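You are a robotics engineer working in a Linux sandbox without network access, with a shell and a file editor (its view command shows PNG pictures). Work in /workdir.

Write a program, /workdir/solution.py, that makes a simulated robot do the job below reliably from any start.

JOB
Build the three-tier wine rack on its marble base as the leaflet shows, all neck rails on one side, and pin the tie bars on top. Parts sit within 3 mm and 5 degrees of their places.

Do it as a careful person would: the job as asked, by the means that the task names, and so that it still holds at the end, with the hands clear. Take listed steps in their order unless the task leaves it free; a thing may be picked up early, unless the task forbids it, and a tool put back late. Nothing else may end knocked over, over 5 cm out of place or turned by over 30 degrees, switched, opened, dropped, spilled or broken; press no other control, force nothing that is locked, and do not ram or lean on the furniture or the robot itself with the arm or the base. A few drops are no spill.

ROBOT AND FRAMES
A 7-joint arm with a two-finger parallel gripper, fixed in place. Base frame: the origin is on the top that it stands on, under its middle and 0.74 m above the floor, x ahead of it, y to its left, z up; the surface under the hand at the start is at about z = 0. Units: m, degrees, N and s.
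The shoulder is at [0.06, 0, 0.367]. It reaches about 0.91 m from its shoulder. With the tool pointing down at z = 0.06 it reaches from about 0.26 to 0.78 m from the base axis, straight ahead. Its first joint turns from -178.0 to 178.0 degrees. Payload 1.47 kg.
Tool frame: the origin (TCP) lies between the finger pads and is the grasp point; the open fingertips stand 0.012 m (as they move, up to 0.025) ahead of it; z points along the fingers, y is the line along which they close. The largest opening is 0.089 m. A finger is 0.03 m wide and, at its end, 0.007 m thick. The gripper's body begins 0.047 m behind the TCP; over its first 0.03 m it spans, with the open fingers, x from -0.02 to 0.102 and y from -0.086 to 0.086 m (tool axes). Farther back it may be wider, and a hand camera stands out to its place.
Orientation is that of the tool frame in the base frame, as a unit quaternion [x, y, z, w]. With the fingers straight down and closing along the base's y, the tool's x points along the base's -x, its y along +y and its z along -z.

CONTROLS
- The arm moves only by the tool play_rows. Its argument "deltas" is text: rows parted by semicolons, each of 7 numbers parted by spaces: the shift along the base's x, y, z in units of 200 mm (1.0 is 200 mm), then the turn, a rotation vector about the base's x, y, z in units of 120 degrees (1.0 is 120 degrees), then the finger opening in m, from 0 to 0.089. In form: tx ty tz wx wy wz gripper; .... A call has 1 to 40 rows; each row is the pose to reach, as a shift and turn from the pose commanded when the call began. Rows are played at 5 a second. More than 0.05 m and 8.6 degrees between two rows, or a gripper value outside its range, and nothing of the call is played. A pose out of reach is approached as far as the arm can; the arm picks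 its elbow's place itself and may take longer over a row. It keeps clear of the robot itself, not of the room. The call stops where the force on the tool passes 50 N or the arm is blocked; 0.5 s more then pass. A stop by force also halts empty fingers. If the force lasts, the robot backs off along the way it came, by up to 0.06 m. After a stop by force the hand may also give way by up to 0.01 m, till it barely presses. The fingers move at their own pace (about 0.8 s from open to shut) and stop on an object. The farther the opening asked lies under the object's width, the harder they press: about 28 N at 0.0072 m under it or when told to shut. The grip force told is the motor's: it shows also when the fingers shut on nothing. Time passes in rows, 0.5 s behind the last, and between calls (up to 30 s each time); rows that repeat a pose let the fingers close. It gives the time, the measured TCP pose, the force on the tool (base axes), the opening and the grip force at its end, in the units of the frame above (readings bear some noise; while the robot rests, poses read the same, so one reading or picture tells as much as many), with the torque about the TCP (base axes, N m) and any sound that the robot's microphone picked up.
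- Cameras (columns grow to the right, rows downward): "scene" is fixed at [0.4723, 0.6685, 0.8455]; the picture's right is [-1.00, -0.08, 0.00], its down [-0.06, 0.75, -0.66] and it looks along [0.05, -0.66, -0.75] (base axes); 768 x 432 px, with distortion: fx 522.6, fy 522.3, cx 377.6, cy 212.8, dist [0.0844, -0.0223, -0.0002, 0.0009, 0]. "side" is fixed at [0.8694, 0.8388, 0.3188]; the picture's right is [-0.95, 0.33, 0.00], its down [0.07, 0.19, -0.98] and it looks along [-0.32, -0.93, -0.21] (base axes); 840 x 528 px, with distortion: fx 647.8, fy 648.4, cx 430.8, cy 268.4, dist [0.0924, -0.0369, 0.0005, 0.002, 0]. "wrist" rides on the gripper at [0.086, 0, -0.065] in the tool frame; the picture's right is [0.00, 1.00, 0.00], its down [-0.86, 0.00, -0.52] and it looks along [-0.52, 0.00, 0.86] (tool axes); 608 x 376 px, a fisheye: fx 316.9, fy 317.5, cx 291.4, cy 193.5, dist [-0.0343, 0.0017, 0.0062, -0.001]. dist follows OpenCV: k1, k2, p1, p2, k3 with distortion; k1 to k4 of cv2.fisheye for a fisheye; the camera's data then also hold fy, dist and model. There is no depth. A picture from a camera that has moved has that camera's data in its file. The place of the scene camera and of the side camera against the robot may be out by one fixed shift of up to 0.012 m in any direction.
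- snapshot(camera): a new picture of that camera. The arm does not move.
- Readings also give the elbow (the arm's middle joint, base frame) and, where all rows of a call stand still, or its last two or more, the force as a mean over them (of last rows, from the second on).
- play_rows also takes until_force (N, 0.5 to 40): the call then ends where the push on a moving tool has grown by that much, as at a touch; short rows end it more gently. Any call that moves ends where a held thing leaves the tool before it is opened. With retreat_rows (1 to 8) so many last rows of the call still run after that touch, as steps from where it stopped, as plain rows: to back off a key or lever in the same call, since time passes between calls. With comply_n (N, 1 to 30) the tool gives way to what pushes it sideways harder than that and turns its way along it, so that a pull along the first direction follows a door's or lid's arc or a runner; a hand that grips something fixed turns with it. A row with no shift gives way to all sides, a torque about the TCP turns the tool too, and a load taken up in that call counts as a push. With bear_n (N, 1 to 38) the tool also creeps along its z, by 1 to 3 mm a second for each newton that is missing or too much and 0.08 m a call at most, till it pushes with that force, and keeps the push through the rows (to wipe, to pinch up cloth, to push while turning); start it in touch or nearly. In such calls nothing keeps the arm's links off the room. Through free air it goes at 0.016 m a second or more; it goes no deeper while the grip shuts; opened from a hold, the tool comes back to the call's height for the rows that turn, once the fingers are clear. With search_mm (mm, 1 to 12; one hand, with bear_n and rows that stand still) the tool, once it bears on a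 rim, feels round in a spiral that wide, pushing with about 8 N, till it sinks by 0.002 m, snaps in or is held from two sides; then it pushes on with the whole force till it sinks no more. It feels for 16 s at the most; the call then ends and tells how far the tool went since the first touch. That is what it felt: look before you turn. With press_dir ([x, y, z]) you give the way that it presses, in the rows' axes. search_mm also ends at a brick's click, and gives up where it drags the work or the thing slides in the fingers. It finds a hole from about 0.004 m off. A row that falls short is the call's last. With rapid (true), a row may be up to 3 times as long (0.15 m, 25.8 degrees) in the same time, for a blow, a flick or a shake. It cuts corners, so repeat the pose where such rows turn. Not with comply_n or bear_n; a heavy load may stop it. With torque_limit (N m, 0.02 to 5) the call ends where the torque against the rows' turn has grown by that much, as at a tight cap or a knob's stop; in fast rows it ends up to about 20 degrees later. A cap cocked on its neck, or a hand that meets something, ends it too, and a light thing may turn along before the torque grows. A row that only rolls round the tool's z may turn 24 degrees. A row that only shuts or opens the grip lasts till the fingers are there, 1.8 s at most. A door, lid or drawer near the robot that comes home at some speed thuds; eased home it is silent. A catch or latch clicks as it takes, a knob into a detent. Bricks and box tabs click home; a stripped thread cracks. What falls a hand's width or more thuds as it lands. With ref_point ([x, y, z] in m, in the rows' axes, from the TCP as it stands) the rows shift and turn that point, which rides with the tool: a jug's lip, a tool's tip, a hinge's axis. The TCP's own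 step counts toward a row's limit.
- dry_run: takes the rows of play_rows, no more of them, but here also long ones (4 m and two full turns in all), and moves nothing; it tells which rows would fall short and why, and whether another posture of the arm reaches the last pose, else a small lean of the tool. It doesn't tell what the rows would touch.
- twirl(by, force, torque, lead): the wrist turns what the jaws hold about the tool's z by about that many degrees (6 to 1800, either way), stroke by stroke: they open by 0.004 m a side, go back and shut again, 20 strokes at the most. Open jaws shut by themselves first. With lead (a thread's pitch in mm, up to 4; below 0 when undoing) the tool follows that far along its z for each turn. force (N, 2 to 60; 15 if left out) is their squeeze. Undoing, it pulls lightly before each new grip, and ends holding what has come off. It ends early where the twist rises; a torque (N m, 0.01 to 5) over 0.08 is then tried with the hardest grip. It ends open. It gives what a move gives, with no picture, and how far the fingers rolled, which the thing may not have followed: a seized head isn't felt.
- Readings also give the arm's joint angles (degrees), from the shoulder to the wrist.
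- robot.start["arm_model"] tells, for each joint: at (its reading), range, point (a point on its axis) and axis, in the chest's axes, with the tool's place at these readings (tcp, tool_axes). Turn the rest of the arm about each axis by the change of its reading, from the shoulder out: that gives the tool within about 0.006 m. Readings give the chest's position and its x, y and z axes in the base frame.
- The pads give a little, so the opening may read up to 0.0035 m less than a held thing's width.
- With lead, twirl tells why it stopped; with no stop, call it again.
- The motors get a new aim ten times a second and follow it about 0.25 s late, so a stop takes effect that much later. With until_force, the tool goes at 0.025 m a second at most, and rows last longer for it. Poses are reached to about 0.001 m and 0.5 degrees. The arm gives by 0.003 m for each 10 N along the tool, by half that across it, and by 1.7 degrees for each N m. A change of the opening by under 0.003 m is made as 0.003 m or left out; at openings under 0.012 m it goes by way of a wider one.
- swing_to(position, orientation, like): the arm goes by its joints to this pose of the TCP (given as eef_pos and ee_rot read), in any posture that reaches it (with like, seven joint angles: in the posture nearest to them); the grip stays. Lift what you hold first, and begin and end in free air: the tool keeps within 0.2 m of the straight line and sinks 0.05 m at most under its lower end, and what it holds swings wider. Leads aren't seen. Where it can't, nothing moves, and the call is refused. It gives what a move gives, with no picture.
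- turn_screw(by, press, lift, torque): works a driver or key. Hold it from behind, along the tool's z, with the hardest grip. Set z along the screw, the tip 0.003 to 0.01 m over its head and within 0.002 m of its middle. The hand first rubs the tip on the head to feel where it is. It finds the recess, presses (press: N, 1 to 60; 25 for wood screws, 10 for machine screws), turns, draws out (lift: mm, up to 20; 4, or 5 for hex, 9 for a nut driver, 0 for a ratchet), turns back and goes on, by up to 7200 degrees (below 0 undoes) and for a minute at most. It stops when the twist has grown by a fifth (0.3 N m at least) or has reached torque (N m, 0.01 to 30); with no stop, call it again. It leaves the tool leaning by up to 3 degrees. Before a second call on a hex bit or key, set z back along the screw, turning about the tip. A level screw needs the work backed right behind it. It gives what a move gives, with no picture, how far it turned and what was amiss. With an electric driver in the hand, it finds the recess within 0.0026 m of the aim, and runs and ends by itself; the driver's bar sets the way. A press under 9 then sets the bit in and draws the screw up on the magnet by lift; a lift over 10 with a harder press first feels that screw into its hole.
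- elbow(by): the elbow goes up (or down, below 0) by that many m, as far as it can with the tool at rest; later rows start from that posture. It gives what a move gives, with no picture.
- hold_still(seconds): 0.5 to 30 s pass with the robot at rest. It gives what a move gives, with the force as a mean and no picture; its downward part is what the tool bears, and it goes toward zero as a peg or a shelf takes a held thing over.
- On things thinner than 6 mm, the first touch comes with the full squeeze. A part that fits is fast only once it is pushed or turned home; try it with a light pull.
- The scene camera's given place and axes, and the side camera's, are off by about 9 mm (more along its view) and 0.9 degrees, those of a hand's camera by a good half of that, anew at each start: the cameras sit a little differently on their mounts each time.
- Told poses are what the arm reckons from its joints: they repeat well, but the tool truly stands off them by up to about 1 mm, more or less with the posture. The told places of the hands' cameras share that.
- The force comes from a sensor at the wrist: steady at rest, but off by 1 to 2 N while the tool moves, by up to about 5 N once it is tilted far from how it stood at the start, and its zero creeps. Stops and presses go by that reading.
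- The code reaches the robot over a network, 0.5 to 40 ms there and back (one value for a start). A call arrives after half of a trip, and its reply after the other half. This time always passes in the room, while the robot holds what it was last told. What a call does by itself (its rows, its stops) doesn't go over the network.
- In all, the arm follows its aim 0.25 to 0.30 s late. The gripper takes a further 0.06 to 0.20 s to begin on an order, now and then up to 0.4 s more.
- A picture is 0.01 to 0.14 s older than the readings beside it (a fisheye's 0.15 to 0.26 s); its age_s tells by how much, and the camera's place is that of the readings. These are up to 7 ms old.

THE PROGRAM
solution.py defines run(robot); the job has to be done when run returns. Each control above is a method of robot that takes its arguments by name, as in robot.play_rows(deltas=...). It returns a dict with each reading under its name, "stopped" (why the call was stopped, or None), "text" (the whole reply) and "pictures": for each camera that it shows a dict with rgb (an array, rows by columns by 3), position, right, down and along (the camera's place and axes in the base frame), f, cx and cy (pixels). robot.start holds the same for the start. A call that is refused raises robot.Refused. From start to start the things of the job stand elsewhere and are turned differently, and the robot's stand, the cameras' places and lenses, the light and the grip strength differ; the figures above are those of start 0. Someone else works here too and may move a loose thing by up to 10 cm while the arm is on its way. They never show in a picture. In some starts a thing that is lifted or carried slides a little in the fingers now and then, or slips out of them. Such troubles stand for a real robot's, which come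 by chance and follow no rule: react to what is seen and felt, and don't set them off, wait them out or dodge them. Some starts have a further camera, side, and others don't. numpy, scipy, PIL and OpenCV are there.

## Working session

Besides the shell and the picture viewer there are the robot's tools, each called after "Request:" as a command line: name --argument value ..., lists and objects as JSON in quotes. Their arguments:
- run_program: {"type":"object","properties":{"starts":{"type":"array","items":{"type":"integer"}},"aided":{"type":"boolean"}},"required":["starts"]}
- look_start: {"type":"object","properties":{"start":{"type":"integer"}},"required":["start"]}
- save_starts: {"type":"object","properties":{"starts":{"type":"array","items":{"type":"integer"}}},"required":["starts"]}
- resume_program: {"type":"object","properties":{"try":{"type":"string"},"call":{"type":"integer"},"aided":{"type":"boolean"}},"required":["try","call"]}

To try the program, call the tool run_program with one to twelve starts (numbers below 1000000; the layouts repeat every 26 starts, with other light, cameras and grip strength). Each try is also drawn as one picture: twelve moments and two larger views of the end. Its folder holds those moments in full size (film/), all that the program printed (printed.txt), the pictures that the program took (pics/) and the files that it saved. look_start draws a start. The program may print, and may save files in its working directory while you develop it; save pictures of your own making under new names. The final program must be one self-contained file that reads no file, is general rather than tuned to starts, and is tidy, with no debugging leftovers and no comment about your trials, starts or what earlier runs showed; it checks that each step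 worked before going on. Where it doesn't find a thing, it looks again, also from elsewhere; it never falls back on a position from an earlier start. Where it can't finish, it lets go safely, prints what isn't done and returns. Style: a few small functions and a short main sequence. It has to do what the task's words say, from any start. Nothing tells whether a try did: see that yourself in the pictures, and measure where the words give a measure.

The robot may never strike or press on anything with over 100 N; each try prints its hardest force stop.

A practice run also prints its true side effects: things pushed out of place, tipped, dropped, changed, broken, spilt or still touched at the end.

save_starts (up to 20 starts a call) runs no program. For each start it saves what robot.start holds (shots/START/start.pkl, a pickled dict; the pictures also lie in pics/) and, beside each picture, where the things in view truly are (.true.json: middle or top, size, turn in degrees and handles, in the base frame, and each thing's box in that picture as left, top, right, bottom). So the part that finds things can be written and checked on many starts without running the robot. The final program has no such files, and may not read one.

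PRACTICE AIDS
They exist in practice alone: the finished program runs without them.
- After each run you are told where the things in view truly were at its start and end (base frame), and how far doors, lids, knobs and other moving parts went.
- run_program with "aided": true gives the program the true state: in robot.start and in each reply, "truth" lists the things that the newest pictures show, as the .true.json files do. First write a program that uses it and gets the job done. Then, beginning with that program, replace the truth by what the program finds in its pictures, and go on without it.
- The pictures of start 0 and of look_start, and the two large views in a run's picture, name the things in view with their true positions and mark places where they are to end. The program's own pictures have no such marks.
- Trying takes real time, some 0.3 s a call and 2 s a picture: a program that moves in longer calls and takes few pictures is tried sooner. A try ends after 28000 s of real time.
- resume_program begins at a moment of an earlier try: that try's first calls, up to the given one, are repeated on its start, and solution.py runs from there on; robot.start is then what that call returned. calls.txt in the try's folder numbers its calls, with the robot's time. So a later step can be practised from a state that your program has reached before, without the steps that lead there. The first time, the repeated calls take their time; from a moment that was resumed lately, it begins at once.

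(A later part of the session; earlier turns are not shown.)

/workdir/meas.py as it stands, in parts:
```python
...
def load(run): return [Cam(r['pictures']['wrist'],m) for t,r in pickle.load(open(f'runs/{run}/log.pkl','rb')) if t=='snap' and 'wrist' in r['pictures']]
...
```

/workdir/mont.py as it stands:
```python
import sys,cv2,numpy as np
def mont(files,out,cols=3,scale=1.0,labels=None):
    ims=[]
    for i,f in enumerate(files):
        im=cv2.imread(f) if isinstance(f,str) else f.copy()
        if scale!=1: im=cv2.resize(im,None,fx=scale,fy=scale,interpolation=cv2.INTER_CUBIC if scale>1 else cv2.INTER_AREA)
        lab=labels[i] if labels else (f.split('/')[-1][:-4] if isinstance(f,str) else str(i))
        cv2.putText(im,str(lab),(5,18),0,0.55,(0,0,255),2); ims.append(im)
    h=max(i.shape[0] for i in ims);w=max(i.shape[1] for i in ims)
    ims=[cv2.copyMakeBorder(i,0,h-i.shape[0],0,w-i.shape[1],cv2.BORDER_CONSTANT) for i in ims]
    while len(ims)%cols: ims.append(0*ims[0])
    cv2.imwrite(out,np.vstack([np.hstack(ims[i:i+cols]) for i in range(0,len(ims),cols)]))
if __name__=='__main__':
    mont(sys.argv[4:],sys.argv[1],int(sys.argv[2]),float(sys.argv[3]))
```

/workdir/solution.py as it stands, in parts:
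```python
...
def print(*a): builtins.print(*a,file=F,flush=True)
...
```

View /workdir/v/top0.png

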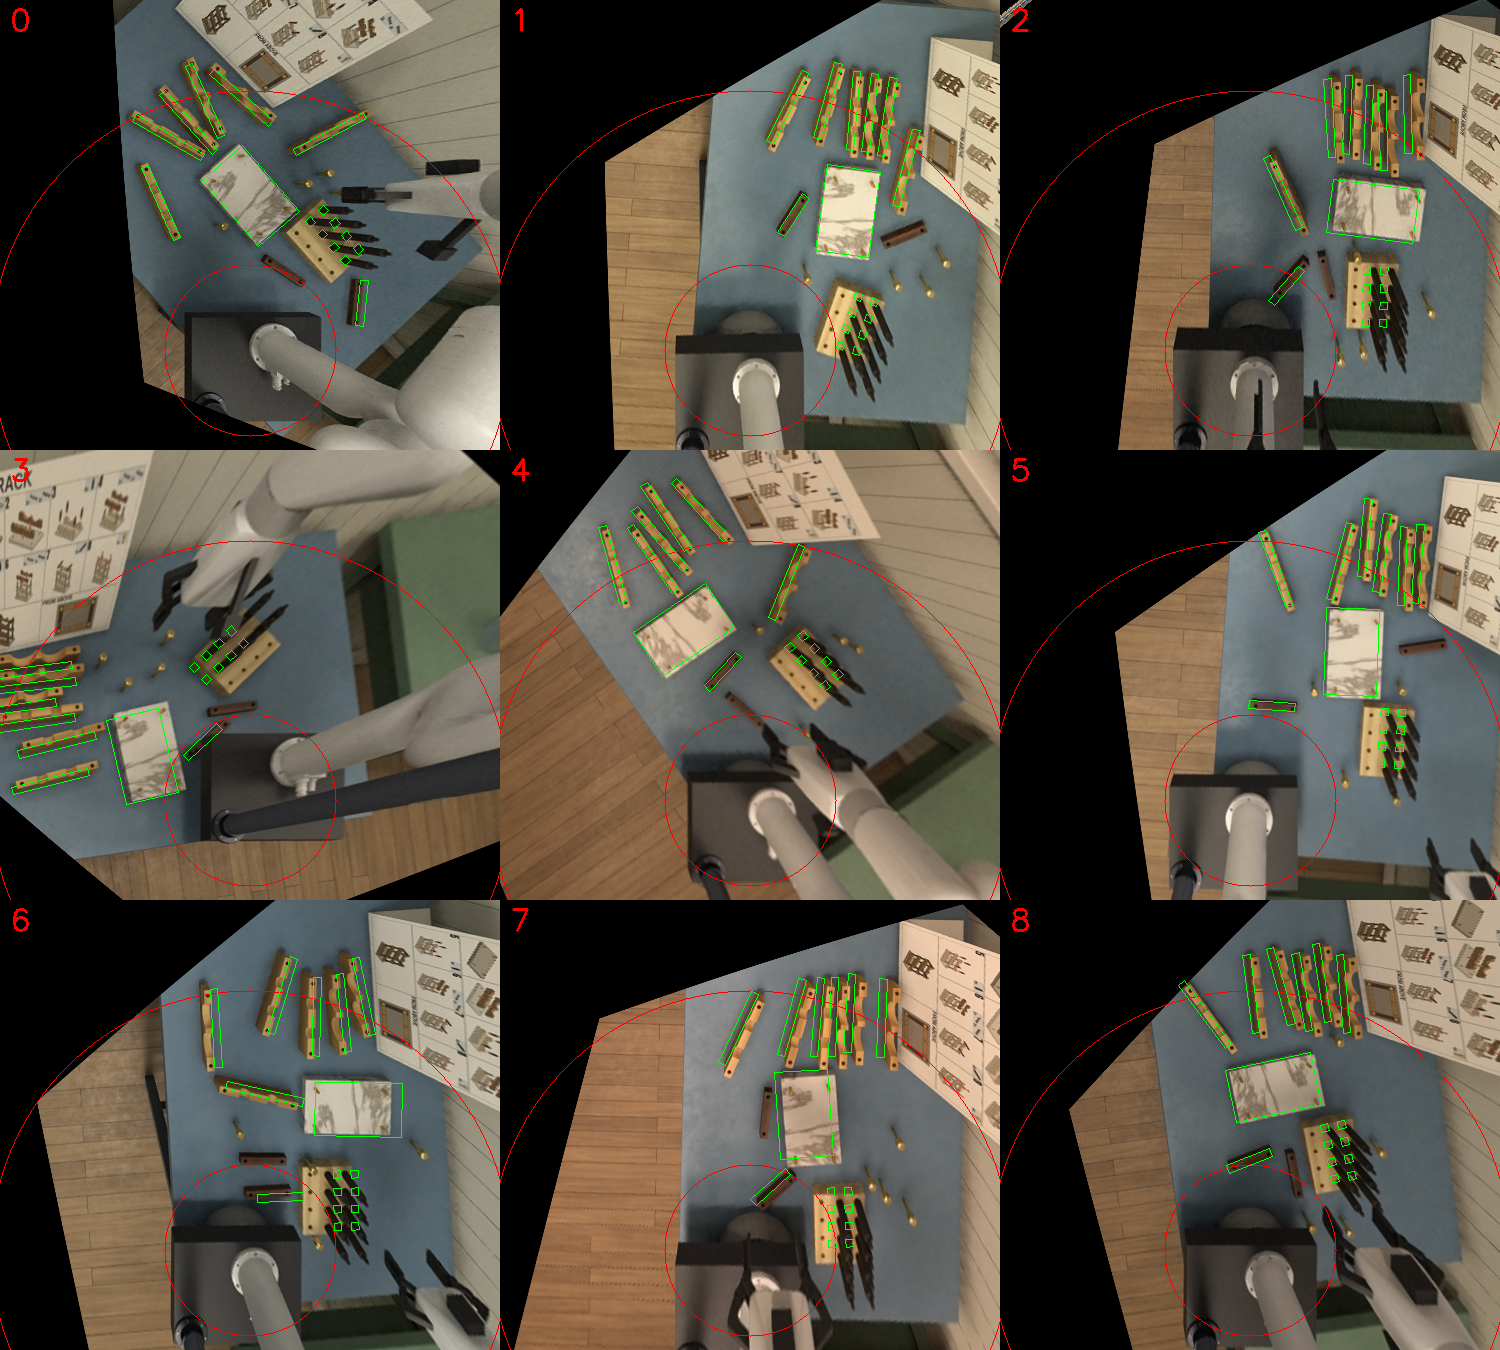

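View /workdir/start0/pics/000_scene.png

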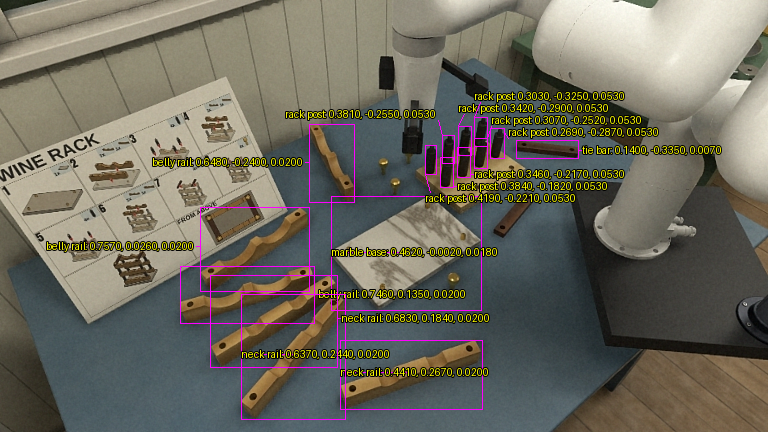

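```bash
cd /workdir && python plot_layouts.py; python - <<'E'
import pickle
for s in range(26):
    d=pickle.load(open(f'shots/{s}/start.pkl','rb'))
    print(s,d['eef_pos'],d['ee_rot'],d['joint angles'],list(d['pictures']))
print(d.keys()); print(d['arm_model'])
E
```

```text
0 base [([0.462, -0.002, 0.018], -139.0, np.float64(0.46))] rails r [0.52, 0.68, 0.69, 0.71, 0.76, 0.76] posts [0.39 0.47] 4
1 base [([0.416, -0.294, 0.018], 172.0, np.float64(0.51))] rails r [0.72, 0.74, 0.78, 0.78, 0.8, 0.81] posts [0.27 0.4 ] 4
2 base [([0.416, -0.369, 0.018], 83.0, np.float64(0.56))] rails r [0.48, 0.73, 0.76, 0.76, 0.77, 0.85] posts [0.36 0.47] 4
3 base [([0.13, 0.323, 0.018], -167.0, np.float64(0.35))] rails r [0.6, 0.6, 0.68, 0.73, 0.75, 0.76] posts [0.38 0.51] 4
4 base [([0.51, 0.198, 0.018], 124.0, np.float64(0.55))] rails r [0.66, 0.78, 0.82, 0.83, 0.88, 0.89] posts [0.41 0.52] 4
5 base [([0.444, -0.305, 0.018], 178.0, np.float64(0.54))] rails r [0.7, 0.76, 0.84, 0.84, 0.86, 0.87] posts [0.41 0.53] 4
6 base [([0.421, -0.326, 0.018], -91.0, np.float64(0.53))] rails r [0.47, 0.67, 0.73, 0.76, 0.77, 0.83] posts [0.27 0.39] 4
7 base [([0.407, -0.162, 0.018], -176.0, np.float64(0.44))] rails r [0.67, 0.71, 0.73, 0.74, 0.77, 0.8] posts [0.25 0.34] 4
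8 base [([0.488, -0.07, 0.018], 102.0, np.float64(0.49))] rails r [0.72, 0.77, 0.79, 0.8, 0.82, 0.83] posts [0.33 0.47] 4
9 base [([0.549, 0.076, 0.018], -12.0, np.float64(0.55))] rails r [0.47, 0.72, 0.77, 0.78, 0.85, 0.87] posts [0.39 0.48] 4
10 base [([0.496, -0.146, 0.018], 112.0, np.float64(0.52))] rails r [0.63, 0.77, 0.8, 0.82, 0.82, 0.88] posts [0.36 0.49] 4
11 base [([0.403, -0.124, 0.018], 2.0, np.float64(0.42))] rails r [0.73, 0.73, 0.76, 0.79, 0.81, 0.89] posts [0.42 0.55] 4
12 base [([0.468, -0.126, 0.018], -172.0, np.float64(0.48))] rails r [0.72, 0.75, 0.79, 0.79, 0.8, 0.81] posts [0.39 0.46] 4
13 base [([0.425, -0.038, 0.018], 86.0, np.float64(0.43))] rails r [0.62, 0.68, 0.76, 0.77, 0.81, 0.86] posts [0.38 0.51] 4
14 base [([0.414, -0.256, 0.018], 179.0, np.float64(0.49))] rails r [0.58, 0.6, 0.73, 0.77, 0.8, 0.83] posts [0.35 0.46] 4
15 base [([0.483, -0.059, 0.018], 81.0, np.float64(0.49))] rails r [0.62, 0.72, 0.74, 0.74, 0.88, 0.89] posts [0.35 0.49] 4
16 base [([0.463, -0.253, 0.018], 174.0, np.float64(0.53))] rails r [0.61, 0.76, 0.8, 0.85, 0.86, 0.86] posts [0.33 0.46] 4
17 base [([0.451, -0.104, 0.018], -85.0, np.float64(0.46))] rails r [0.71, 0.77, 0.82, 0.83, 0.85, 0.89] posts [0.37 0.49] 4
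18 base [([0.453, -0.459, 0.018], -84.0, np.float64(0.64))] rails r [0.55, 0.74, 0.75, 0.79, 0.83, 0.84] posts [0.29 0.44] 4
19 base [([0.448, -0.448, 0.018], 15.0, np.float64(0.63))] rails r [0.56, 0.71, 0.74, 0.76, 0.81, 0.85] posts [0.31 0.44] 4
20 base [([0.28, 0.401, 0.018], -91.0, np.float64(0.49))] rails r [0.7, 0.72, 0.74, 0.77, 0.78, 0.83] posts [0.35 0.42] 4
21 base [([0.487, -0.231, 0.018], 76.0, np.float64(0.54))] rails r [0.64, 0.77, 0.83, 0.84, 0.85, 0.85] posts [0.28 0.41] 4
22 base [([0.463, 0.168, 0.018], 90.0, np.float64(0.49))] rails r [0.64, 0.8, 0.83, 0.85, 0.86, 0.88] posts [0.3  0.42] 4
23 base [([0.367, 0.311, 0.018], -125.0, np.float64(0.48))] rails r [0.53, 0.63, 0.78, 0.79, 0.84, 0.87] posts [0.45 0.54] 4
24 base [([0.449, -0.223, 0.018], -104.0, np.float64(0.5))] rails r [0.7, 0.74, 0.75, 0.77, 0.8, 0.83] posts [0.3  0.44] 4
25 base [([0.44, 0.143, 0.018], -48.0, np.float64(0.46))] rails r [0.62, 0.63, 0.74, 0.77, 0.78, 0.8] posts [0.29 0.39] 4
0 [0.4623, -0.0251, 0.2993] [-0.001, 1.0, 0.0, 0.0] [85.3, 60.0, -109.9, 128.4, 54.8, 85.5, 132.9] ['scene', 'wrist', 'side']
1 [0.2659, -0.4191, 0.346] [0.0, 1.0, 0.0, 0.0] [-64.0, -1.2, 0.2, 115.1, 0.0, 66.0, 116.2] ['scene', 'wrist', 'side']
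2 [0.4593, -0.0606, 0.3147] [-0.001, 1.0, -0.001, 0.0] [-96.4, -52.6, 69.0, 127.5, 48.5, 81.7, 131.9] ['scene', 'wrist', 'side']
3 [0.2399, 0.446, 0.3099] [-0.001, 1.0, 0.0, 0.0] [62.3, 3.1, 5.7, 116.2, -0.4, 60.6, -111.9] ['scene', 'wrist', 'side']
4 [0.4509, 0.1033, 0.3268] [0.001, 1.0, -0.001, 0.0] [92.9, -36.9, -65.9, 127.8, -35.1, 72.9, -136.1] ['scene', 'wrist', 'side']
5 [0.1537, -0.4643, 0.2418] [-0.001, 1.0, 0.001, -0.001] [-73.8, 6.8, -4.8, 123.6, 0.6, 49.7, 100.9] ['scene', 'wrist', 'side']
6 [0.297, -0.2748, 0.2546] [-0.001, 1.0, -0.001, 0.0] [-54.7, -15.0, 5.4, 145.2, 1.7, 49.7, 129.3] ['scene', 'wrist', 'side']
7 [0.4625, -0.0179, 0.2573] [0.001, 1.0, 0.0, 0.0] [81.1, -38.9, -76.3, 134.4, -42.7, 64.0, -149.4] ['scene', 'wrist', 'side']
8 [0.4589, -0.0543, 0.2918] [0.001, 1.0, 0.001, -0.001] [-95.4, -52.2, 71.6, 130.0, 50.0, 78.4, 132.6] ['scene', 'wrist', 'side']
9 [0.4621, 0.0267, 0.2796] [0.001, 1.0, 0.0, 0.0] [79.5, -29.9, -69.6, 133.6, -32.0, 61.8, -150.8] ['scene', 'wrist', 'side']
10 [0.3415, -0.3689, 0.2704] [0.0, 1.0, 0.0, 0.0] [-51.5, 2.6, -1.2, 123.6, 0.0, 53.7, 127.3] ['scene', 'wrist', 'side']
11 [0.4612, -0.0362, 0.2627] [0.0, 1.0, -0.001, 0.0] [79.8, -43.0, -75.7, 133.5, -45.7, 67.6, -149.7] ['scene', 'wrist', 'side']
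12 [0.2069, -0.4861, 0.2524] [0.0, 1.0, 0.0, 0.001] [-68.3, 11.9, -5.2, 115.1, 1.4, 53.0, 105.8] ['scene', 'wrist', 'side']
13 [0.4023, -0.3501, 0.2839] [0.0, 1.0, 0.0, 0.0] [-41.2, 6.3, -4.6, 116.8, 0.6, 56.9, 133.9] ['scene', 'wrist', 'side']
14 [-0.0269, -0.4003, 0.2786] [-0.001, 1.0, 0.0, 0.0] [-106.5, -8.0, 4.1, 134.1, 0.7, 53.9, 77.1] ['scene', 'wrist', 'side']
15 [0.4894, -0.2141, 0.2521] [0.0, 1.0, 0.0, 0.0] [-21.6, 6.9, -5.0, 121.6, 0.8, 51.5, 153.0] ['scene', 'wrist', 'side']
16 [0.2576, -0.2979, 0.3077] [0.0, 1.0, 0.001, 0.0] [-60.8, -20.5, 4.1, 140.7, 1.7, 59.9, 122.1] ['scene', 'wrist', 'side']
17 [0.421, -0.1921, 0.3322] [0.001, 1.0, 0.0, 0.0] [-50.5, -12.5, 21.0, 128.4, 5.0, 63.4, 147.9] ['scene', 'wrist', 'side']
18 [0.4621, 0.0266, 0.2808] [0.0, 1.0, 0.0, 0.0] [79.1, -29.6, -69.3, 133.5, -31.6, 61.8, -151.1] ['scene', 'wrist', 'side']
19 [0.3783, -0.2757, 0.321] [0.001, 1.0, 0.0, 0.0] [-48.3, -8.8, 7.1, 127.5, 1.3, 61.2, 138.1] ['scene', 'wrist', 'side']
20 [0.4004, 0.1756, 0.3321] [0.0, 1.0, -0.001, 0.0] [72.7, -22.5, -40.8, 132.7, -16.0, 65.6, -139.1] ['scene', 'wrist', 'side']
21 [0.1675, -0.4145, 0.291] [0.0, 1.0, 0.0, 0.0] [-78.6, -5.5, 3.1, 129.2, 0.4, 56.3, 104.2] ['scene', 'wrist', 'side']
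22 [0.4931, 0.2056, 0.2459] [-0.001, 1.0, 0.0, 0.001] [0.4, 8.2, 25.7, 122.1, -4.6, 50.5, -151.3] ['scene', 'wrist', 'side']
23 [0.184, 0.4753, 0.3203] [0.0, 1.0, 0.0, 0.0] [69.6, 4.5, 6.0, 112.8, -0.5, 62.7, -104.3] ['scene', 'wrist', 'side']
24 [0.3364, -0.3881, 0.3137] [-0.001, 1.0, 0.0, 0.0] [-54.7, 2.1, 0.1, 116.7, 0.0, 61.2, 125.4] ['scene', 'wrist', 'side']
25 [0.5281, -0.0808, 0.2587] [-0.001, 1.0, 0.0, 0.0] [66.3, 48.8, -91.4, 118.2, 52.0, 72.8, 133.4] ['scene', 'wrist', 'side']
dict_keys(['stopped', 'text', 'clock', 'eef_pos', 'ee_rot', 'contact_force', 'torque', 'opening', 'gripper_force', 'joint angles', 'elbow', 'chest position', 'chest axes', 'pictures', 'arm_model'])
{'at': [66.27, 48.8, -91.39, 118.24, 51.97, 72.78, 133.39], 'range': [[-175.0, 175.0], [-116.0, 118.0], [-175.0, 175.0], [-3.0, 181.0], [-175.0, 175.0], [-95.0, 178.0], [-175.0, 175.0]], 'point': [[0.06, 0.0, 0.0], [0.06, 0.0, 0.0], [0.1487, 0.2018, 0.193], [0.1964, 0.1799, 0.194], [0.4756, -0.0257, 0.1384], [0.4756, -0.0257, 0.1384], [0.5279, -0.0809, 0.0414]], 'axis': [[0.0, 0.0, 1.0], [-0.9155, 0.4024, 0.0], [0.3027, 0.6888, 0.6587], [0.2872, 0.5931, -0.7522], [0.6574, -0.6932, -0.2956], [0.7257, 0.688, 0.0005], [0.0007, 0.0, -1.0]], 'slides': [False, False, False, False, False, False, False], 'tcp': [0.528, -0.0809, -0.1084], 'tool_axes': [[-1.0, -0.0015, -0.0007], [-0.0015, 1.0, 0.0], [0.0007, 0.0, -1.0]]}
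```

```bash
mkdir -p /workdir/src && cd /workdir && cat > src/arm0.py <<'E'
import numpy as np, pickle, cv2
from scipy.spatial.transform import Rotation as Rot
UP = np.array([0.0, 0.0, 1.0])
SHOULDER = np.array([0.06, 0.0, 0.367])
CAMERA = np.array([0.086, 0.0, -0.065])
DOWN = np.diag([1.0, -1.0, -1.0])
def turn(axis, deg): return Rot.from_rotvec(np.eye(3)[axis] * np.radians(deg)).as_matrix()
def wrap(deg): return (deg + 180) % 360 - 180
def heading(v): return np.degrees(np.arctan2(v[1], v[0]))
def along(deg): return turn(2, deg)[:, 0]
def pose(R, p):
    T = np.eye(4); T[:3, :3], T[:3, 3] = R, p
    return T
def hand(yaw, lean=0.0): return turn(2, yaw) @ DOWN @ turn(1, lean)
def polar(T):
    d = T[:3, 3] - SHOULDER; az = heading(d)
    R = turn(2, -az) @ T[:3, :3]
    axis = np.cross(-UP, R[:, 2]); tilt = axis / (np.linalg.norm(axis) + 1e-12) * np.arccos(np.clip(-R[2, 2], -1, 1))
    twist = heading((Rot.from_rotvec(-tilt).as_matrix() @ R)[:, 0])
    return np.array([az, np.hypot(d[0], d[1]), T[2, 3], twist, tilt[0], tilt[1]])
def unpolar(q):
    R = turn(2, q[0]) @ Rot.from_rotvec([q[4], q[5], 0]).as_matrix() @ hand(q[3])
    return pose(R, SHOULDER * [1, 1, 0] + q[1] * along(q[0]) + q[2] * UP)
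def gap(A, B): return np.linalg.norm(A[:3, 3] - B[:3, 3]), np.degrees(Rot.from_matrix(A[:3, :3].T @ B[:3, :3]).magnitude())
def arc(A, B, step=0.045):
    a, b = polar(A), polar(B); n = 1
    while True:
        P = [unpolar(a + (b - a) * k / n) for k in range(n + 1)]
        g = np.max([gap(x, y) for x, y in zip(P, P[1:])], 0)
        f = max(g[0] / step, g[1] / 8.2)
        if f <= 1: return P[1:]
        n = max(n + 1, int(n * f))
LOG = []
class Arm:
    def __init__(s, robot):
        s.robot, s.opening = robot, 0.089; s.take(robot.start); s.sync()
    def take(s, r):
        s.r = r; s.real = pose(Rot.from_quat(r['ee_rot']).as_matrix(), r['eef_pos']); return r
    def sync(s): s.aim = s.real.copy()
    def play(s, poses, **kw):
        while poses:
            rows = []
            for T in poses[:40]:
                w = np.degrees(Rot.from_matrix(T[:3, :3] @ s.aim[:3, :3].T).as_rotvec())
                rows.append(np.r_[(T[:3, 3] - s.aim[:3, 3]) / 0.2, w / 120, s.opening])
                if np.linalg.norm(w) > 160: break
            s.take(s.robot.play_rows(deltas=';'.join(' '.join('%.5f' % x for x in r) for r in rows), **kw))
            s.aim, poses = poses[len(rows) - 1], poses[len(rows):]
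            LOG.append(('move', dict(s.r, aim=s.aim)))
            if s.r['stopped']:
                print('stopped', s.r['stopped'][:80], s.r['eef_pos']); s.sync(); return False
        return True
    def view(s, cam, yaw, lean, tag):
        R = hand(yaw, lean); T = pose(R, cam - R @ CAMERA)
        s.play(arc(s.aim, T) + [T] * 3)
        LOG.append((tag, dict(s.robot.snapshot(camera='wrist'))))
    def look(s, target, yaw, lean, dist, tag):
        s.view(target - hand(yaw, lean) @ [-0.52, 0, 0.854] * dist, yaw, lean, tag)
E
cat src/arm0.py > solution.py; cat >> solution.py <<'E'
def run(robot):
    a=Arm(robot); LOG.append(('start',dict(robot.start)))
    T={}
    def note(r):
        for t in r.get('truth',[]): T[(t['name'],tuple(t['centre']))]=t
    note(robot.start)
    az=heading(a.aim[:3,3]-SHOULDER); O=SHOULDER*[1,1,0]
    R=hand(az,25)
    a.take(robot.swing_to(position=(O+along(az)*0.33+0.36*UP).tolist(),orientation=Rot.from_matrix(R).as_quat().tolist(),like=[az,-25,0,135,0,90,0])); a.sync()
    LOG.append(('swing',dict(a.r)))
    azs=list(range(-140,141,35))
    for z in azs: a.view(O+along(z)*0.36+0.45*UP,z,25,'ring1'); note(LOG[-1][1])
    for z in azs[-2:0:-1]: a.view(O+along(z)*0.47+0.45*UP,z,55,'ring2'); note(LOG[-1][1])
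    T=list(T.values())
    b=[t for t in T if t['name']=='marble base'][0]; B=np.array(b['centre']); az=heading(B-SHOULDER)
    for rel,lean,d in((-130,20,0.33),(-45,10,0.28),(0,30,0.33),(50,15,0.28),(130,20,0.33)):
        a.look(B,az+rel,lean,d,'base')
    a.view(O+along(az)*0.45+0.42*UP,az,30,'x')
    rails=np.array([t['centre'] for t in T if 'rail' in t['name']]); zs=sorted(heading(r-SHOULDER) for r in rails)
    for z in np.linspace(zs[1],zs[-2],2): a.view(O+along(z)*0.66+0.36*UP,z,45,'rails')
    P=np.mean([t['centre'] for t in T if 'post' in t['name']],0); az=heading(P-SHOULDER)
    a.view(O+along(az)*0.45+0.42*UP,az,30,'x')
    a.look(P,az,30,0.28,'holder'); a.look(P,az+80,15,0.28,'holder')
    pickle.dump(LOG,open('log.pkl','wb'))
E
```

```text
(no output)
```

Request:
run_program --starts '[101,102,103,104,105,106]' --aided true

```text
start 101: the program crashed; ended at 0 s after 1 calls; force stops 0; side effects: none; picture: runs/008_start101/film.png
truly, at the start (base frame, m): marble base middle [0.367, 0.311, 0.018], turned -125.0 degrees; neck rail middle [0.184, 0.501, 0.02], turned -140.0 degrees; belly rail middle [0.578, 0.517, 0.02], turned -121.0 degrees; rack post middle [0.477, 0.128, 0.053], turned -102.0 degrees; rack post middle [0.466, 0.077, 0.053], turned -102.0 degrees; rack post middle [0.456, 0.026, 0.053], turned -102.0 degrees; rack post middle [0.445, -0.025, 0.053], turned -102.0 degrees; neck rail middle [0.455, 0.703, 0.02], turned -97.0 degrees; belly rail middle [0.537, 0.32, 0.02], turned -129.0 degrees; rack post middle [0.527, 0.117, 0.053], turned -102.0 degrees; rack post middle [0.517, 0.066, 0.053], turned -102.0 degrees; rack post middle [0.507, 0.015, 0.053], turned -102.0 degrees; rack post middle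 [0.496, -0.036, 0.053], turned -102.0 degrees; neck rail middle [0.517, 0.595, 0.02], turned -114.0 degrees; belly rail middle [0.675, 0.545, 0.02], turned 50.0 degrees; tie bar middle [0.23, -0.012, 0.007], turned -35.0 degrees
truly, at the end (base frame, m): marble base middle [0.367, 0.311, 0.018], turned -125.0 degrees; neck rail middle [0.184, 0.501, 0.02], turned -140.0 degrees; belly rail middle [0.578, 0.517, 0.02], turned -121.0 degrees; rack post middle [0.477, 0.128, 0.053], turned -102.0 degrees; rack post middle [0.466, 0.077, 0.053], turned -102.0 degrees; rack post middle [0.456, 0.026, 0.053], turned -102.0 degrees; rack post middle [0.445, -0.025, 0.053], turned -102.0 degrees; neck rail middle [0.455, 0.703, 0.02], turned -97.0 degrees; belly rail middle [0.537, 0.32, 0.02], turned -129.0 degrees; rack post middle [0.527, 0.117, 0.053], turned -102.0 degrees; rack post middle [0.517, 0.066, 0.053], turned -102.0 degrees; rack post middle [0.507, 0.015, 0.053], turned -102.0 degrees; rack post middle [0.496, -0.036, 0.053], turned -102.0 degrees; neck rail middle [0.517, 0.595, 0.02], turned -114.0 degrees; belly rail middle [0.675, 0.545, 0.02], turned 50.0 degrees; tie bar middle [0.23, -0.012, 0.007], turned -35.0 degrees
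Traceback (most recent call last):
  File "solution.py", line 67, in run
    a.take(robot.swing_to(position=(O+along(az)*0.33+0.36*UP).tolist(),orientation=Rot.from_matrix(R).as_quat().tolist(),like=[az,-25,0,135,0,90,0])); a.sync()
           ~~~~~~~~~~~~~~^^^^^^^^^^^^^^^^^^^^^^^^^^^^^^^^^^^^^^^^^^^^^^^^^^^^^^^^^^^^^^^^^^^^^^^^^^^^^^^^^^^^^^^^^^^^^^^^^^^^^^^^^^^^^^^^^^^^^^^^^^^
Refused: it found no way there; nothing moved

start 102: the program crashed; ended at 0 s after 1 calls; force stops 0; side effects: none; picture: runs/008_start102/film.png
truly, at the start (base frame, m): marble base middle [0.449, -0.223, 0.018], turned -104.0 degrees; neck rail middle [0.694, -0.101, 0.02], turned 0.0 degrees; belly rail middle [0.696, -0.321, 0.02], turned 176.0 degrees; rack post middle [0.29, -0.288, 0.053], turned 170.0 degrees; rack post middle [0.239, -0.279, 0.053], turned 170.0 degrees; rack post middle [0.187, -0.271, 0.053], turned 170.0 degrees; rack post middle [0.136, -0.262, 0.053], turned 170.0 degrees; neck rail middle [0.712, -0.192, 0.02], turned 161.0 degrees; belly rail middle [0.712, -0.365, 0.02], turned 174.0 degrees; rack post middle [0.281, -0.339, 0.053], turned 170.0 degrees; rack post middle [0.23, -0.331, 0.053], turned 170.0 degrees; rack post middle [0.179, -0.322, 0.053], turned 170.0 degrees; rack post middle [0.127, -0.313, 0.053], turned 170.0 degrees; neck rail middle [0.706, -0.261, 0.02], turned -4.0 degrees; belly rail middle [0.713, -0.417, 0.02], turned 179.0 degrees; tie bar middle [0.201, -0.047, 0.007], turned 72.0 degrees
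truly, at the end (base frame, m): marble base middle [0.449, -0.223, 0.018], turned -104.0 degrees; neck rail middle [0.694, -0.101, 0.02], turned 0.0 degrees; belly rail middle [0.696, -0.321, 0.02], turned 176.0 degrees; rack post middle [0.29, -0.288, 0.053], turned 170.0 degrees; rack post middle [0.239, -0.279, 0.053], turned 170.0 degrees; rack post middle [0.187, -0.271, 0.053], turned 170.0 degrees; rack post middle [0.136, -0.262, 0.053], turned 170.0 degrees; neck rail middle [0.712, -0.192, 0.02], turned 161.0 degrees; belly rail middle [0.712, -0.365, 0.02], turned 174.0 degrees; rack post middle [0.281, -0.339, 0.053], turned 170.0 degrees; rack post middle [0.23, -0.331, 0.053], turned 170.0 degrees; rack post middle [0.179, -0.322, 0.053], turned 170.0 degrees; rack post middle [0.127, -0.313, 0.053], turned 170.0 degrees; neck rail middle [0.706, -0.261, 0.02], turned -4.0 degrees; belly rail middle [0.713, -0.417, 0.02], turned 179.0 degrees; tie bar middle [0.201, -0.047, 0.007], turned 72.0 degrees
Traceback (most recent call last):
  File "solution.py", line 67, in run
    a.take(robot.swing_to(position=(O+along(az)*0.33+0.36*UP).tolist(),orientation=Rot.from_matrix(R).as_quat().tolist(),like=[az,-25,0,135,0,90,0])); a.sync()
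           ~~~~~~~~~~~~~~^^^^^^^^^^^^^^^^^^^^^^^^^^^^^^^^^^^^^^^^^^^^^^^^^^^^^^^^^^^^^^^^^^^^^^^^^^^^^^^^^^^^^^^^^^^^^^^^^^^^^^^^^^^^^^^^^^^^^^^^^^^
Refused: it found no way there; nothing moved

start 103: the program ran to its end; ended at 70 s after 55 calls; force stops 0; side effects: none; picture: runs/008_start103/film.png
truly, at the start (base frame, m): marble base middle [0.44, 0.143, 0.018], turned -48.0 degrees; neck rail middle [0.466, 0.405, 0.02], turned -53.0 degrees; belly rail middle [0.76, 0.264, 0.02], turned -132.0 degrees; rack post middle [0.339, -0.049, 0.053], turned -130.0 degrees; rack post middle [0.305, -0.088, 0.053], turned -130.0 degrees; rack post middle [0.272, -0.128, 0.053], turned -130.0 degrees; rack post middle [0.238, -0.168, 0.053], turned -130.0 degrees; neck rail middle [0.649, 0.349, 0.02], turned -138.0 degrees; belly rail middle [0.625, -0.074, 0.02], turned -162.0 degrees; rack post middle [0.379, -0.082, 0.053], turned -130.0 degrees; rack post middle [0.345, -0.122, 0.053], turned -130.0 degrees; rack post middle [0.311, -0.162, 0.053], turned -130.0 degrees; rack post middle [0.278, -0.201, 0.053], turned -130.0 degrees; neck rail middle [0.704, 0.313, 0.02], turned -143.0 degrees; belly rail middle [0.76, 0.179, 0.02], turned -142.0 degrees; tie bar middle [0.281, 0.276, 0.007], turned 31.0 degrees
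truly, at the end (base frame, m): marble base middle [0.44, 0.143, 0.018], turned -48.0 degrees; neck rail middle [0.466, 0.405, 0.02], turned -53.0 degrees; belly rail middle [0.76, 0.264, 0.02], turned -132.0 degrees; rack post middle [0.339, -0.049, 0.053], turned -130.0 degrees; rack post middle [0.305, -0.088, 0.053], turned -130.0 degrees; rack post middle [0.272, -0.128, 0.053], turned -130.0 degrees; rack post middle [0.238, -0.168, 0.053], turned -130.0 degrees; neck rail middle [0.649, 0.349, 0.02], turned -138.0 degrees; belly rail middle [0.625, -0.074, 0.02], turned -162.0 degrees; rack post middle [0.379, -0.082, 0.053], turned -130.0 degrees; rack post middle [0.345, -0.122, 0.053], turned -130.0 degrees; rack post middle [0.311, -0.162, 0.053], turned -130.0 degrees; rack post middle [0.278, -0.201, 0.053], turned -130.0 degrees; neck rail middle [0.704, 0.313, 0.02], turned -143.0 degrees; belly rail middle [0.76, 0.179, 0.02], turned -142.0 degrees; tie bar middle [0.281, 0.276, 0.007], turned 31.0 degrees

start 104: the program ran to its end; ended at 74 s after 56 calls; force stops 0; side effects: none; picture: runs/008_start104/film.png
truly, at the start (base frame, m): marble base middle [0.462, -0.002, 0.018], turned -139.0 degrees; neck rail middle [0.441, 0.267, 0.02], turned 24.0 degrees; belly rail middle [0.746, 0.136, 0.02], turned -156.0 degrees; rack post middle [0.384, -0.182, 0.053], turned -138.0 degrees; rack post middle [0.346, -0.217, 0.053], turned -138.0 degrees; rack post middle [0.307, -0.252, 0.053], turned -138.0 degrees; rack post middle [0.269, -0.286, 0.053], turned -138.0 degrees; neck rail middle [0.637, 0.245, 0.02], turned -120.0 degrees; belly rail middle [0.757, 0.026, 0.02], turned 49.0 degrees; rack post middle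 [0.419, -0.22, 0.053], turned -138.0 degrees; rack post middle [0.381, -0.255, 0.053], turned -138.0 degrees; rack post middle [0.342, -0.29, 0.053], turned -138.0 degrees; rack post middle [0.304, -0.325, 0.053], turned -138.0 degrees; neck rail middle [0.683, 0.184, 0.02], turned -138.0 degrees; belly rail middle [0.648, -0.24, 0.02], turned 118.0 degrees; tie bar middle [0.141, -0.335, 0.007], turned 174.0 degrees
truly, at the end (base frame, m): marble base middle [0.462, -0.002, 0.018], turned -139.0 degrees; neck rail middle [0.441, 0.267, 0.02], turned 24.0 degrees; belly rail middle [0.746, 0.136, 0.02], turned -156.0 degrees; rack post middle [0.384, -0.182, 0.053], turned -138.0 degrees; rack post middle [0.346, -0.217, 0.053], turned -138.0 degrees; rack post middle [0.307, -0.252, 0.053], turned -138.0 degrees; rack post middle [0.269, -0.286, 0.053], turned -138.0 degrees; neck rail middle [0.637, 0.245, 0.02], turned -120.0 degrees; belly rail middle [0.757, 0.026, 0.02], turned 49.0 degrees; rack post middle [0.419, -0.22, 0.053], turned -138.0 degrees; rack post middle [0.381, -0.255, 0.053], turned -138.0 degrees; rack post middle [0.342, -0.29, 0.053], turned -138.0 degrees; rack post middle [0.304, -0.325, 0.053], turned -138.0 degrees; neck rail middle [0.683, 0.184, 0.02], turned -138.0 degrees; belly rail middle [0.648, -0.24, 0.02], turned 118.0 degrees; tie bar middle [0.141, -0.335, 0.007], turned 174.0 degrees

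start 105: the program crashed; ended at 0 s after 1 calls; force stops 0; side effects: none; picture: runs/008_start105/film.png
truly, at the start (base frame, m): marble base middle [0.416, -0.294, 0.018], turned 172.0 degrees; neck rail middle [0.728, -0.113, 0.02], turned -27.0 degrees; belly rail middle [0.711, -0.361, 0.02], turned 173.0 degrees; rack post middle [0.16, -0.324, 0.053], turned 161.0 degrees; rack post middle [0.111, -0.307, 0.053], turned 161.0 degrees; rack post middle [0.062, -0.289, 0.053], turned 161.0 degrees; rack post middle [0.013, -0.272, 0.053], turned 161.0 degrees; neck rail middle [0.747, -0.233, 0.02], turned 164.0 degrees; belly rail middle [0.699, -0.412, 0.02], turned 171.0 degrees; rack post middle [0.143, -0.373, 0.053], turned 161.0 degrees; rack post middle [0.094, -0.356, 0.053], turned 161.0 degrees; rack post middle [0.045, -0.338, 0.053], turned 161.0 degrees; rack post middle [-0.004, -0.321, 0.053], turned 161.0 degrees; neck rail middle [0.718, -0.311, 0.02], turned 175.0 degrees; belly rail middle [0.546, -0.469, 0.02], turned -15.0 degrees; tie bar middle [0.404, -0.131, 0.007], turned -33.0 degrees
truly, at the end (base frame, m): marble base middle [0.416, -0.294, 0.018], turned 172.0 degrees; neck rail middle [0.728, -0.113, 0.02], turned -27.0 degrees; belly rail middle [0.711, -0.361, 0.02], turned 173.0 degrees; rack post middle [0.16, -0.324, 0.053], turned 161.0 degrees; rack post middle [0.111, -0.307, 0.053], turned 161.0 degrees; rack post middle [0.062, -0.289, 0.053], turned 161.0 degrees; rack post middle [0.013, -0.272, 0.053], turned 161.0 degrees; neck rail middle [0.747, -0.233, 0.02], turned 164.0 degrees; belly rail middle [0.699, -0.412, 0.02], turned 171.0 degrees; rack post middle [0.143, -0.373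, 0.053], turned 161.0 degrees; rack post middle [0.094, -0.356, 0.053], turned 161.0 degrees; rack post middle [0.045, -0.338, 0.053], turned 161.0 degrees; rack post middle [-0.004, -0.321, 0.053], turned 161.0 degrees; neck rail middle [0.718, -0.311, 0.02], turned 175.0 degrees; belly rail middle [0.546, -0.469, 0.02], turned -15.0 degrees; tie bar middle [0.404, -0.131, 0.007], turned -33.0 degrees
Traceback (most recent call last):
  File "solution.py", line 67, in run
    a.take(robot.swing_to(position=(O+along(az)*0.33+0.36*UP).tolist(),orientation=Rot.from_matrix(R).as_quat().tolist(),like=[az,-25,0,135,0,90,0])); a.sync()
           ~~~~~~~~~~~~~~^^^^^^^^^^^^^^^^^^^^^^^^^^^^^^^^^^^^^^^^^^^^^^^^^^^^^^^^^^^^^^^^^^^^^^^^^^^^^^^^^^^^^^^^^^^^^^^^^^^^^^^^^^^^^^^^^^^^^^^^^^^
Refused: it found no way there; nothing moved

start 106: the program ran to its end; ended at 61 s after 55 calls; force stops 0; side effects: none; picture: runs/008_start106/film.png
truly, at the start (base frame, m): marble base middle [0.416, -0.369, 0.018], turned 83.0 degrees; neck rail middle [0.472, -0.098, 0.02], turned 24.0 degrees; belly rail middle [0.676, -0.355, 0.02], turned 178.0 degrees; rack post middle [0.237, -0.351, 0.053], turned 178.0 degrees; rack post middle [0.185, -0.35, 0.053], turned 178.0 degrees; rack post middle [0.133, -0.349, 0.053], turned 178.0 degrees; rack post middle [0.081, -0.347, 0.053], turned 178.0 degrees; neck rail middle [0.695, -0.239, 0.02], turned -177.0 degrees; belly rail middle [0.657, -0.4, 0.02], turned -179.0 degrees; rack post middle [0.236, -0.403, 0.053], turned 178.0 degrees; rack post middle [0.184, -0.402, 0.053], turned 178.0 degrees; rack post middle [0.132, -0.401, 0.053], turned 178.0 degrees; rack post middle [0.08, -0.399, 0.053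], turned 178.0 degrees; neck rail middle [0.706, -0.293, 0.02], turned 178.0 degrees; belly rail middle [0.707, -0.473, 0.02], turned -179.0 degrees; tie bar middle [0.192, -0.11, 0.007], turned 139.0 degrees
truly, at the end (base frame, m): marble base middle [0.416, -0.369, 0.018], turned 83.0 degrees; neck rail middle [0.472, -0.098, 0.02], turned 24.0 degrees; belly rail middle [0.676, -0.355, 0.02], turned 178.0 degrees; rack post middle [0.237, -0.351, 0.053], turned 178.0 degrees; rack post middle [0.185, -0.35, 0.053], turned 178.0 degrees; rack post middle [0.133, -0.349, 0.053], turned 178.0 degrees; rack post middle [0.081, -0.347, 0.053], turned 178.0 degrees; neck rail middle [0.695, -0.239, 0.02], turned -177.0 degrees; belly rail middle [0.657, -0.4, 0.02], turned -179.0 degrees; rack post middle [0.236, -0.403, 0.053], turned 178.0 degrees; rack post middle [0.184, -0.402, 0.053], turned 178.0 degrees; rack post middle [0.132, -0.401, 0.053], turned 178.0 degrees; rack post middle [0.08, -0.399, 0.053], turned 178.0 degrees; neck rail middle [0.706, -0.293, 0.02], turned 178.0 degrees; belly rail middle [0.707, -0.473, 0.02], turned -179.0 degrees; tie bar middle [0.192, -0.11, 0.007], turned 139.0 degrees
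```

```bash
cd /workdir && python - <<'E'
import pickle,numpy as np
from mont import mont
L=pickle.load(open('runs/008_start106/log.pkl','rb'))
for t,r in L:
    if t in('move','swing'): print(r['clock'],r['joint angles'],np.round((np.array(r['eef_pos'])-r['aim'][:3,3])*1000,1) if 'aim' in r else '')
ims=[(t,r['pictures']['wrist']['rgb'][...,::-1].copy()) for t,r in L if t in('ring1','ring2','base','rails','holder')]
sel=[1,2,3,4,13,12,16,17,19,21,22,23]
mont([ims[i][1] for i in sel],'v/a.png',3,1.0,[ims[i][0] for i in sel])
E
```

```text
3.7 [-90.2, -57.1, 29.0, 157.9, 36.7, 54.3, -28.2] 
7.1 [-150.4, -57.0, 9.7, 163.4, 12.6, 48.4, -10.0] [ 0.4 -0.1 -0.4]
9.2 [-124.2, -58.4, 17.3, 162.6, 22.5, 51.0, -17.6] [0.4 0.2 0.1]
11.4 [-98.6, -61.1, 24.6, 161.7, 32.7, 54.6, -25.6] [ 0.5 -0.4  0.1]
13.6 [-75.2, -66.3, 32.5, 160.4, 43.3, 61.5, -34.2] [ 0.2 -0.2 -0.2]
15.7 [-66.3, -84.4, 41.9, 157.2, 61.9, 85.2, -50.0] [0.7 0.2 0.5]
17.9 [-62.2, -109.8, 37.3, 154.8, 75.4, 119.7, -61.9] [ 0.6 -0.6 -0.7]
18.9 [-59.2, -116.0, 33.0, 154.3, 78.1, 129.2, -63.7] [104.3 -64.   -0.3]
19.6 [-59.1, -115.8, 32.9, 154.4, 77.9, 129.3, -64.3] [289.2 -72.3  -0. ]
20.4 [-58.9, -115.9, 32.7, 154.5, 77.7, 129.3, -64.2] [4.448e+02 2.780e+01 1.000e-01]
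21.1 [-58.8, -116.0, 32.9, 154.3, 78.0, 129.3, -63.9] [ 330.7 -229.5   12.3]
23.7 [-85.3, -90.2, 61.7, 118.8, 91.5, 94.6, -36.0] [ 330.9 -229.9   12.2]
26.3 [-134.1, -82.4, 70.4, 69.1, 90.7, 85.8, -2.2] [ 330.3 -230.3   12.5]
28.0 [-169.4, -76.2, 74.4, 22.3, 88.6, 85.7, 24.0] [301.  -69.9  12.9]
30.0 [-173.1, -75.4, 78.3, 20.8, 84.4, 84.5, 26.9] [383.1 160.   13.4]
32.8 [-142.5, -41.1, 103.4, 97.4, 26.2, 53.7, 36.6] [383.3 160.   13.3]
35.3 [-109.4, -50.3, 60.4, 137.7, 24.6, 58.3, 47.0] [383.6 160.5  13.3]
40.5 [-19.1, 67.0, -0.8, 25.3, 8.3, 78.6, 159.9] [367.5 149.6  15.9]
41.6 [-21.9, 69.2, 3.8, 22.9, 9.0, 79.4, 147.3] [361.3 174.4  60.3]
44.2 [-14.2, 38.7, -1.4, 70.3, 7.3, 55.4, 103.3] [360.9 174.8  59.9]
45.5 [-17.3, 68.9, 2.2, 16.9, 6.4, 88.8, 87.8] [337.1 189.9  89. ]
46.2 [-17.4, 67.2, 2.3, 19.8, 6.2, 88.0, 86.3] [347.8 184.9  40.3]
50.0 [29.8, 87.3, -122.2, 66.9, 90.0, 107.9, 175.4] [358.3 176.9  30. ]
50.8 [28.9, 86.7, -121.8, 65.6, 90.0, 107.7, 175.7] [108.1 238.7  97.4]
51.5 [30.0, 85.5, -119.4, 65.4, 87.9, 106.0, 175.4] [ 43.  111.6  96.2]
55.7 [17.1, 84.4, -132.6, 119.0, 45.1, 118.0, 145.7] [ 43.  112.   96.3]
57.5 [29.4, 98.5, -128.6, 138.9, 49.4, 116.3, 146.0] [ 42.3 111.6  96.3]
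60.8 [48.0, 92.2, -122.2, 143.8, 48.5, 91.4, 82.2] [ 42.5 111.1  96.7]
```

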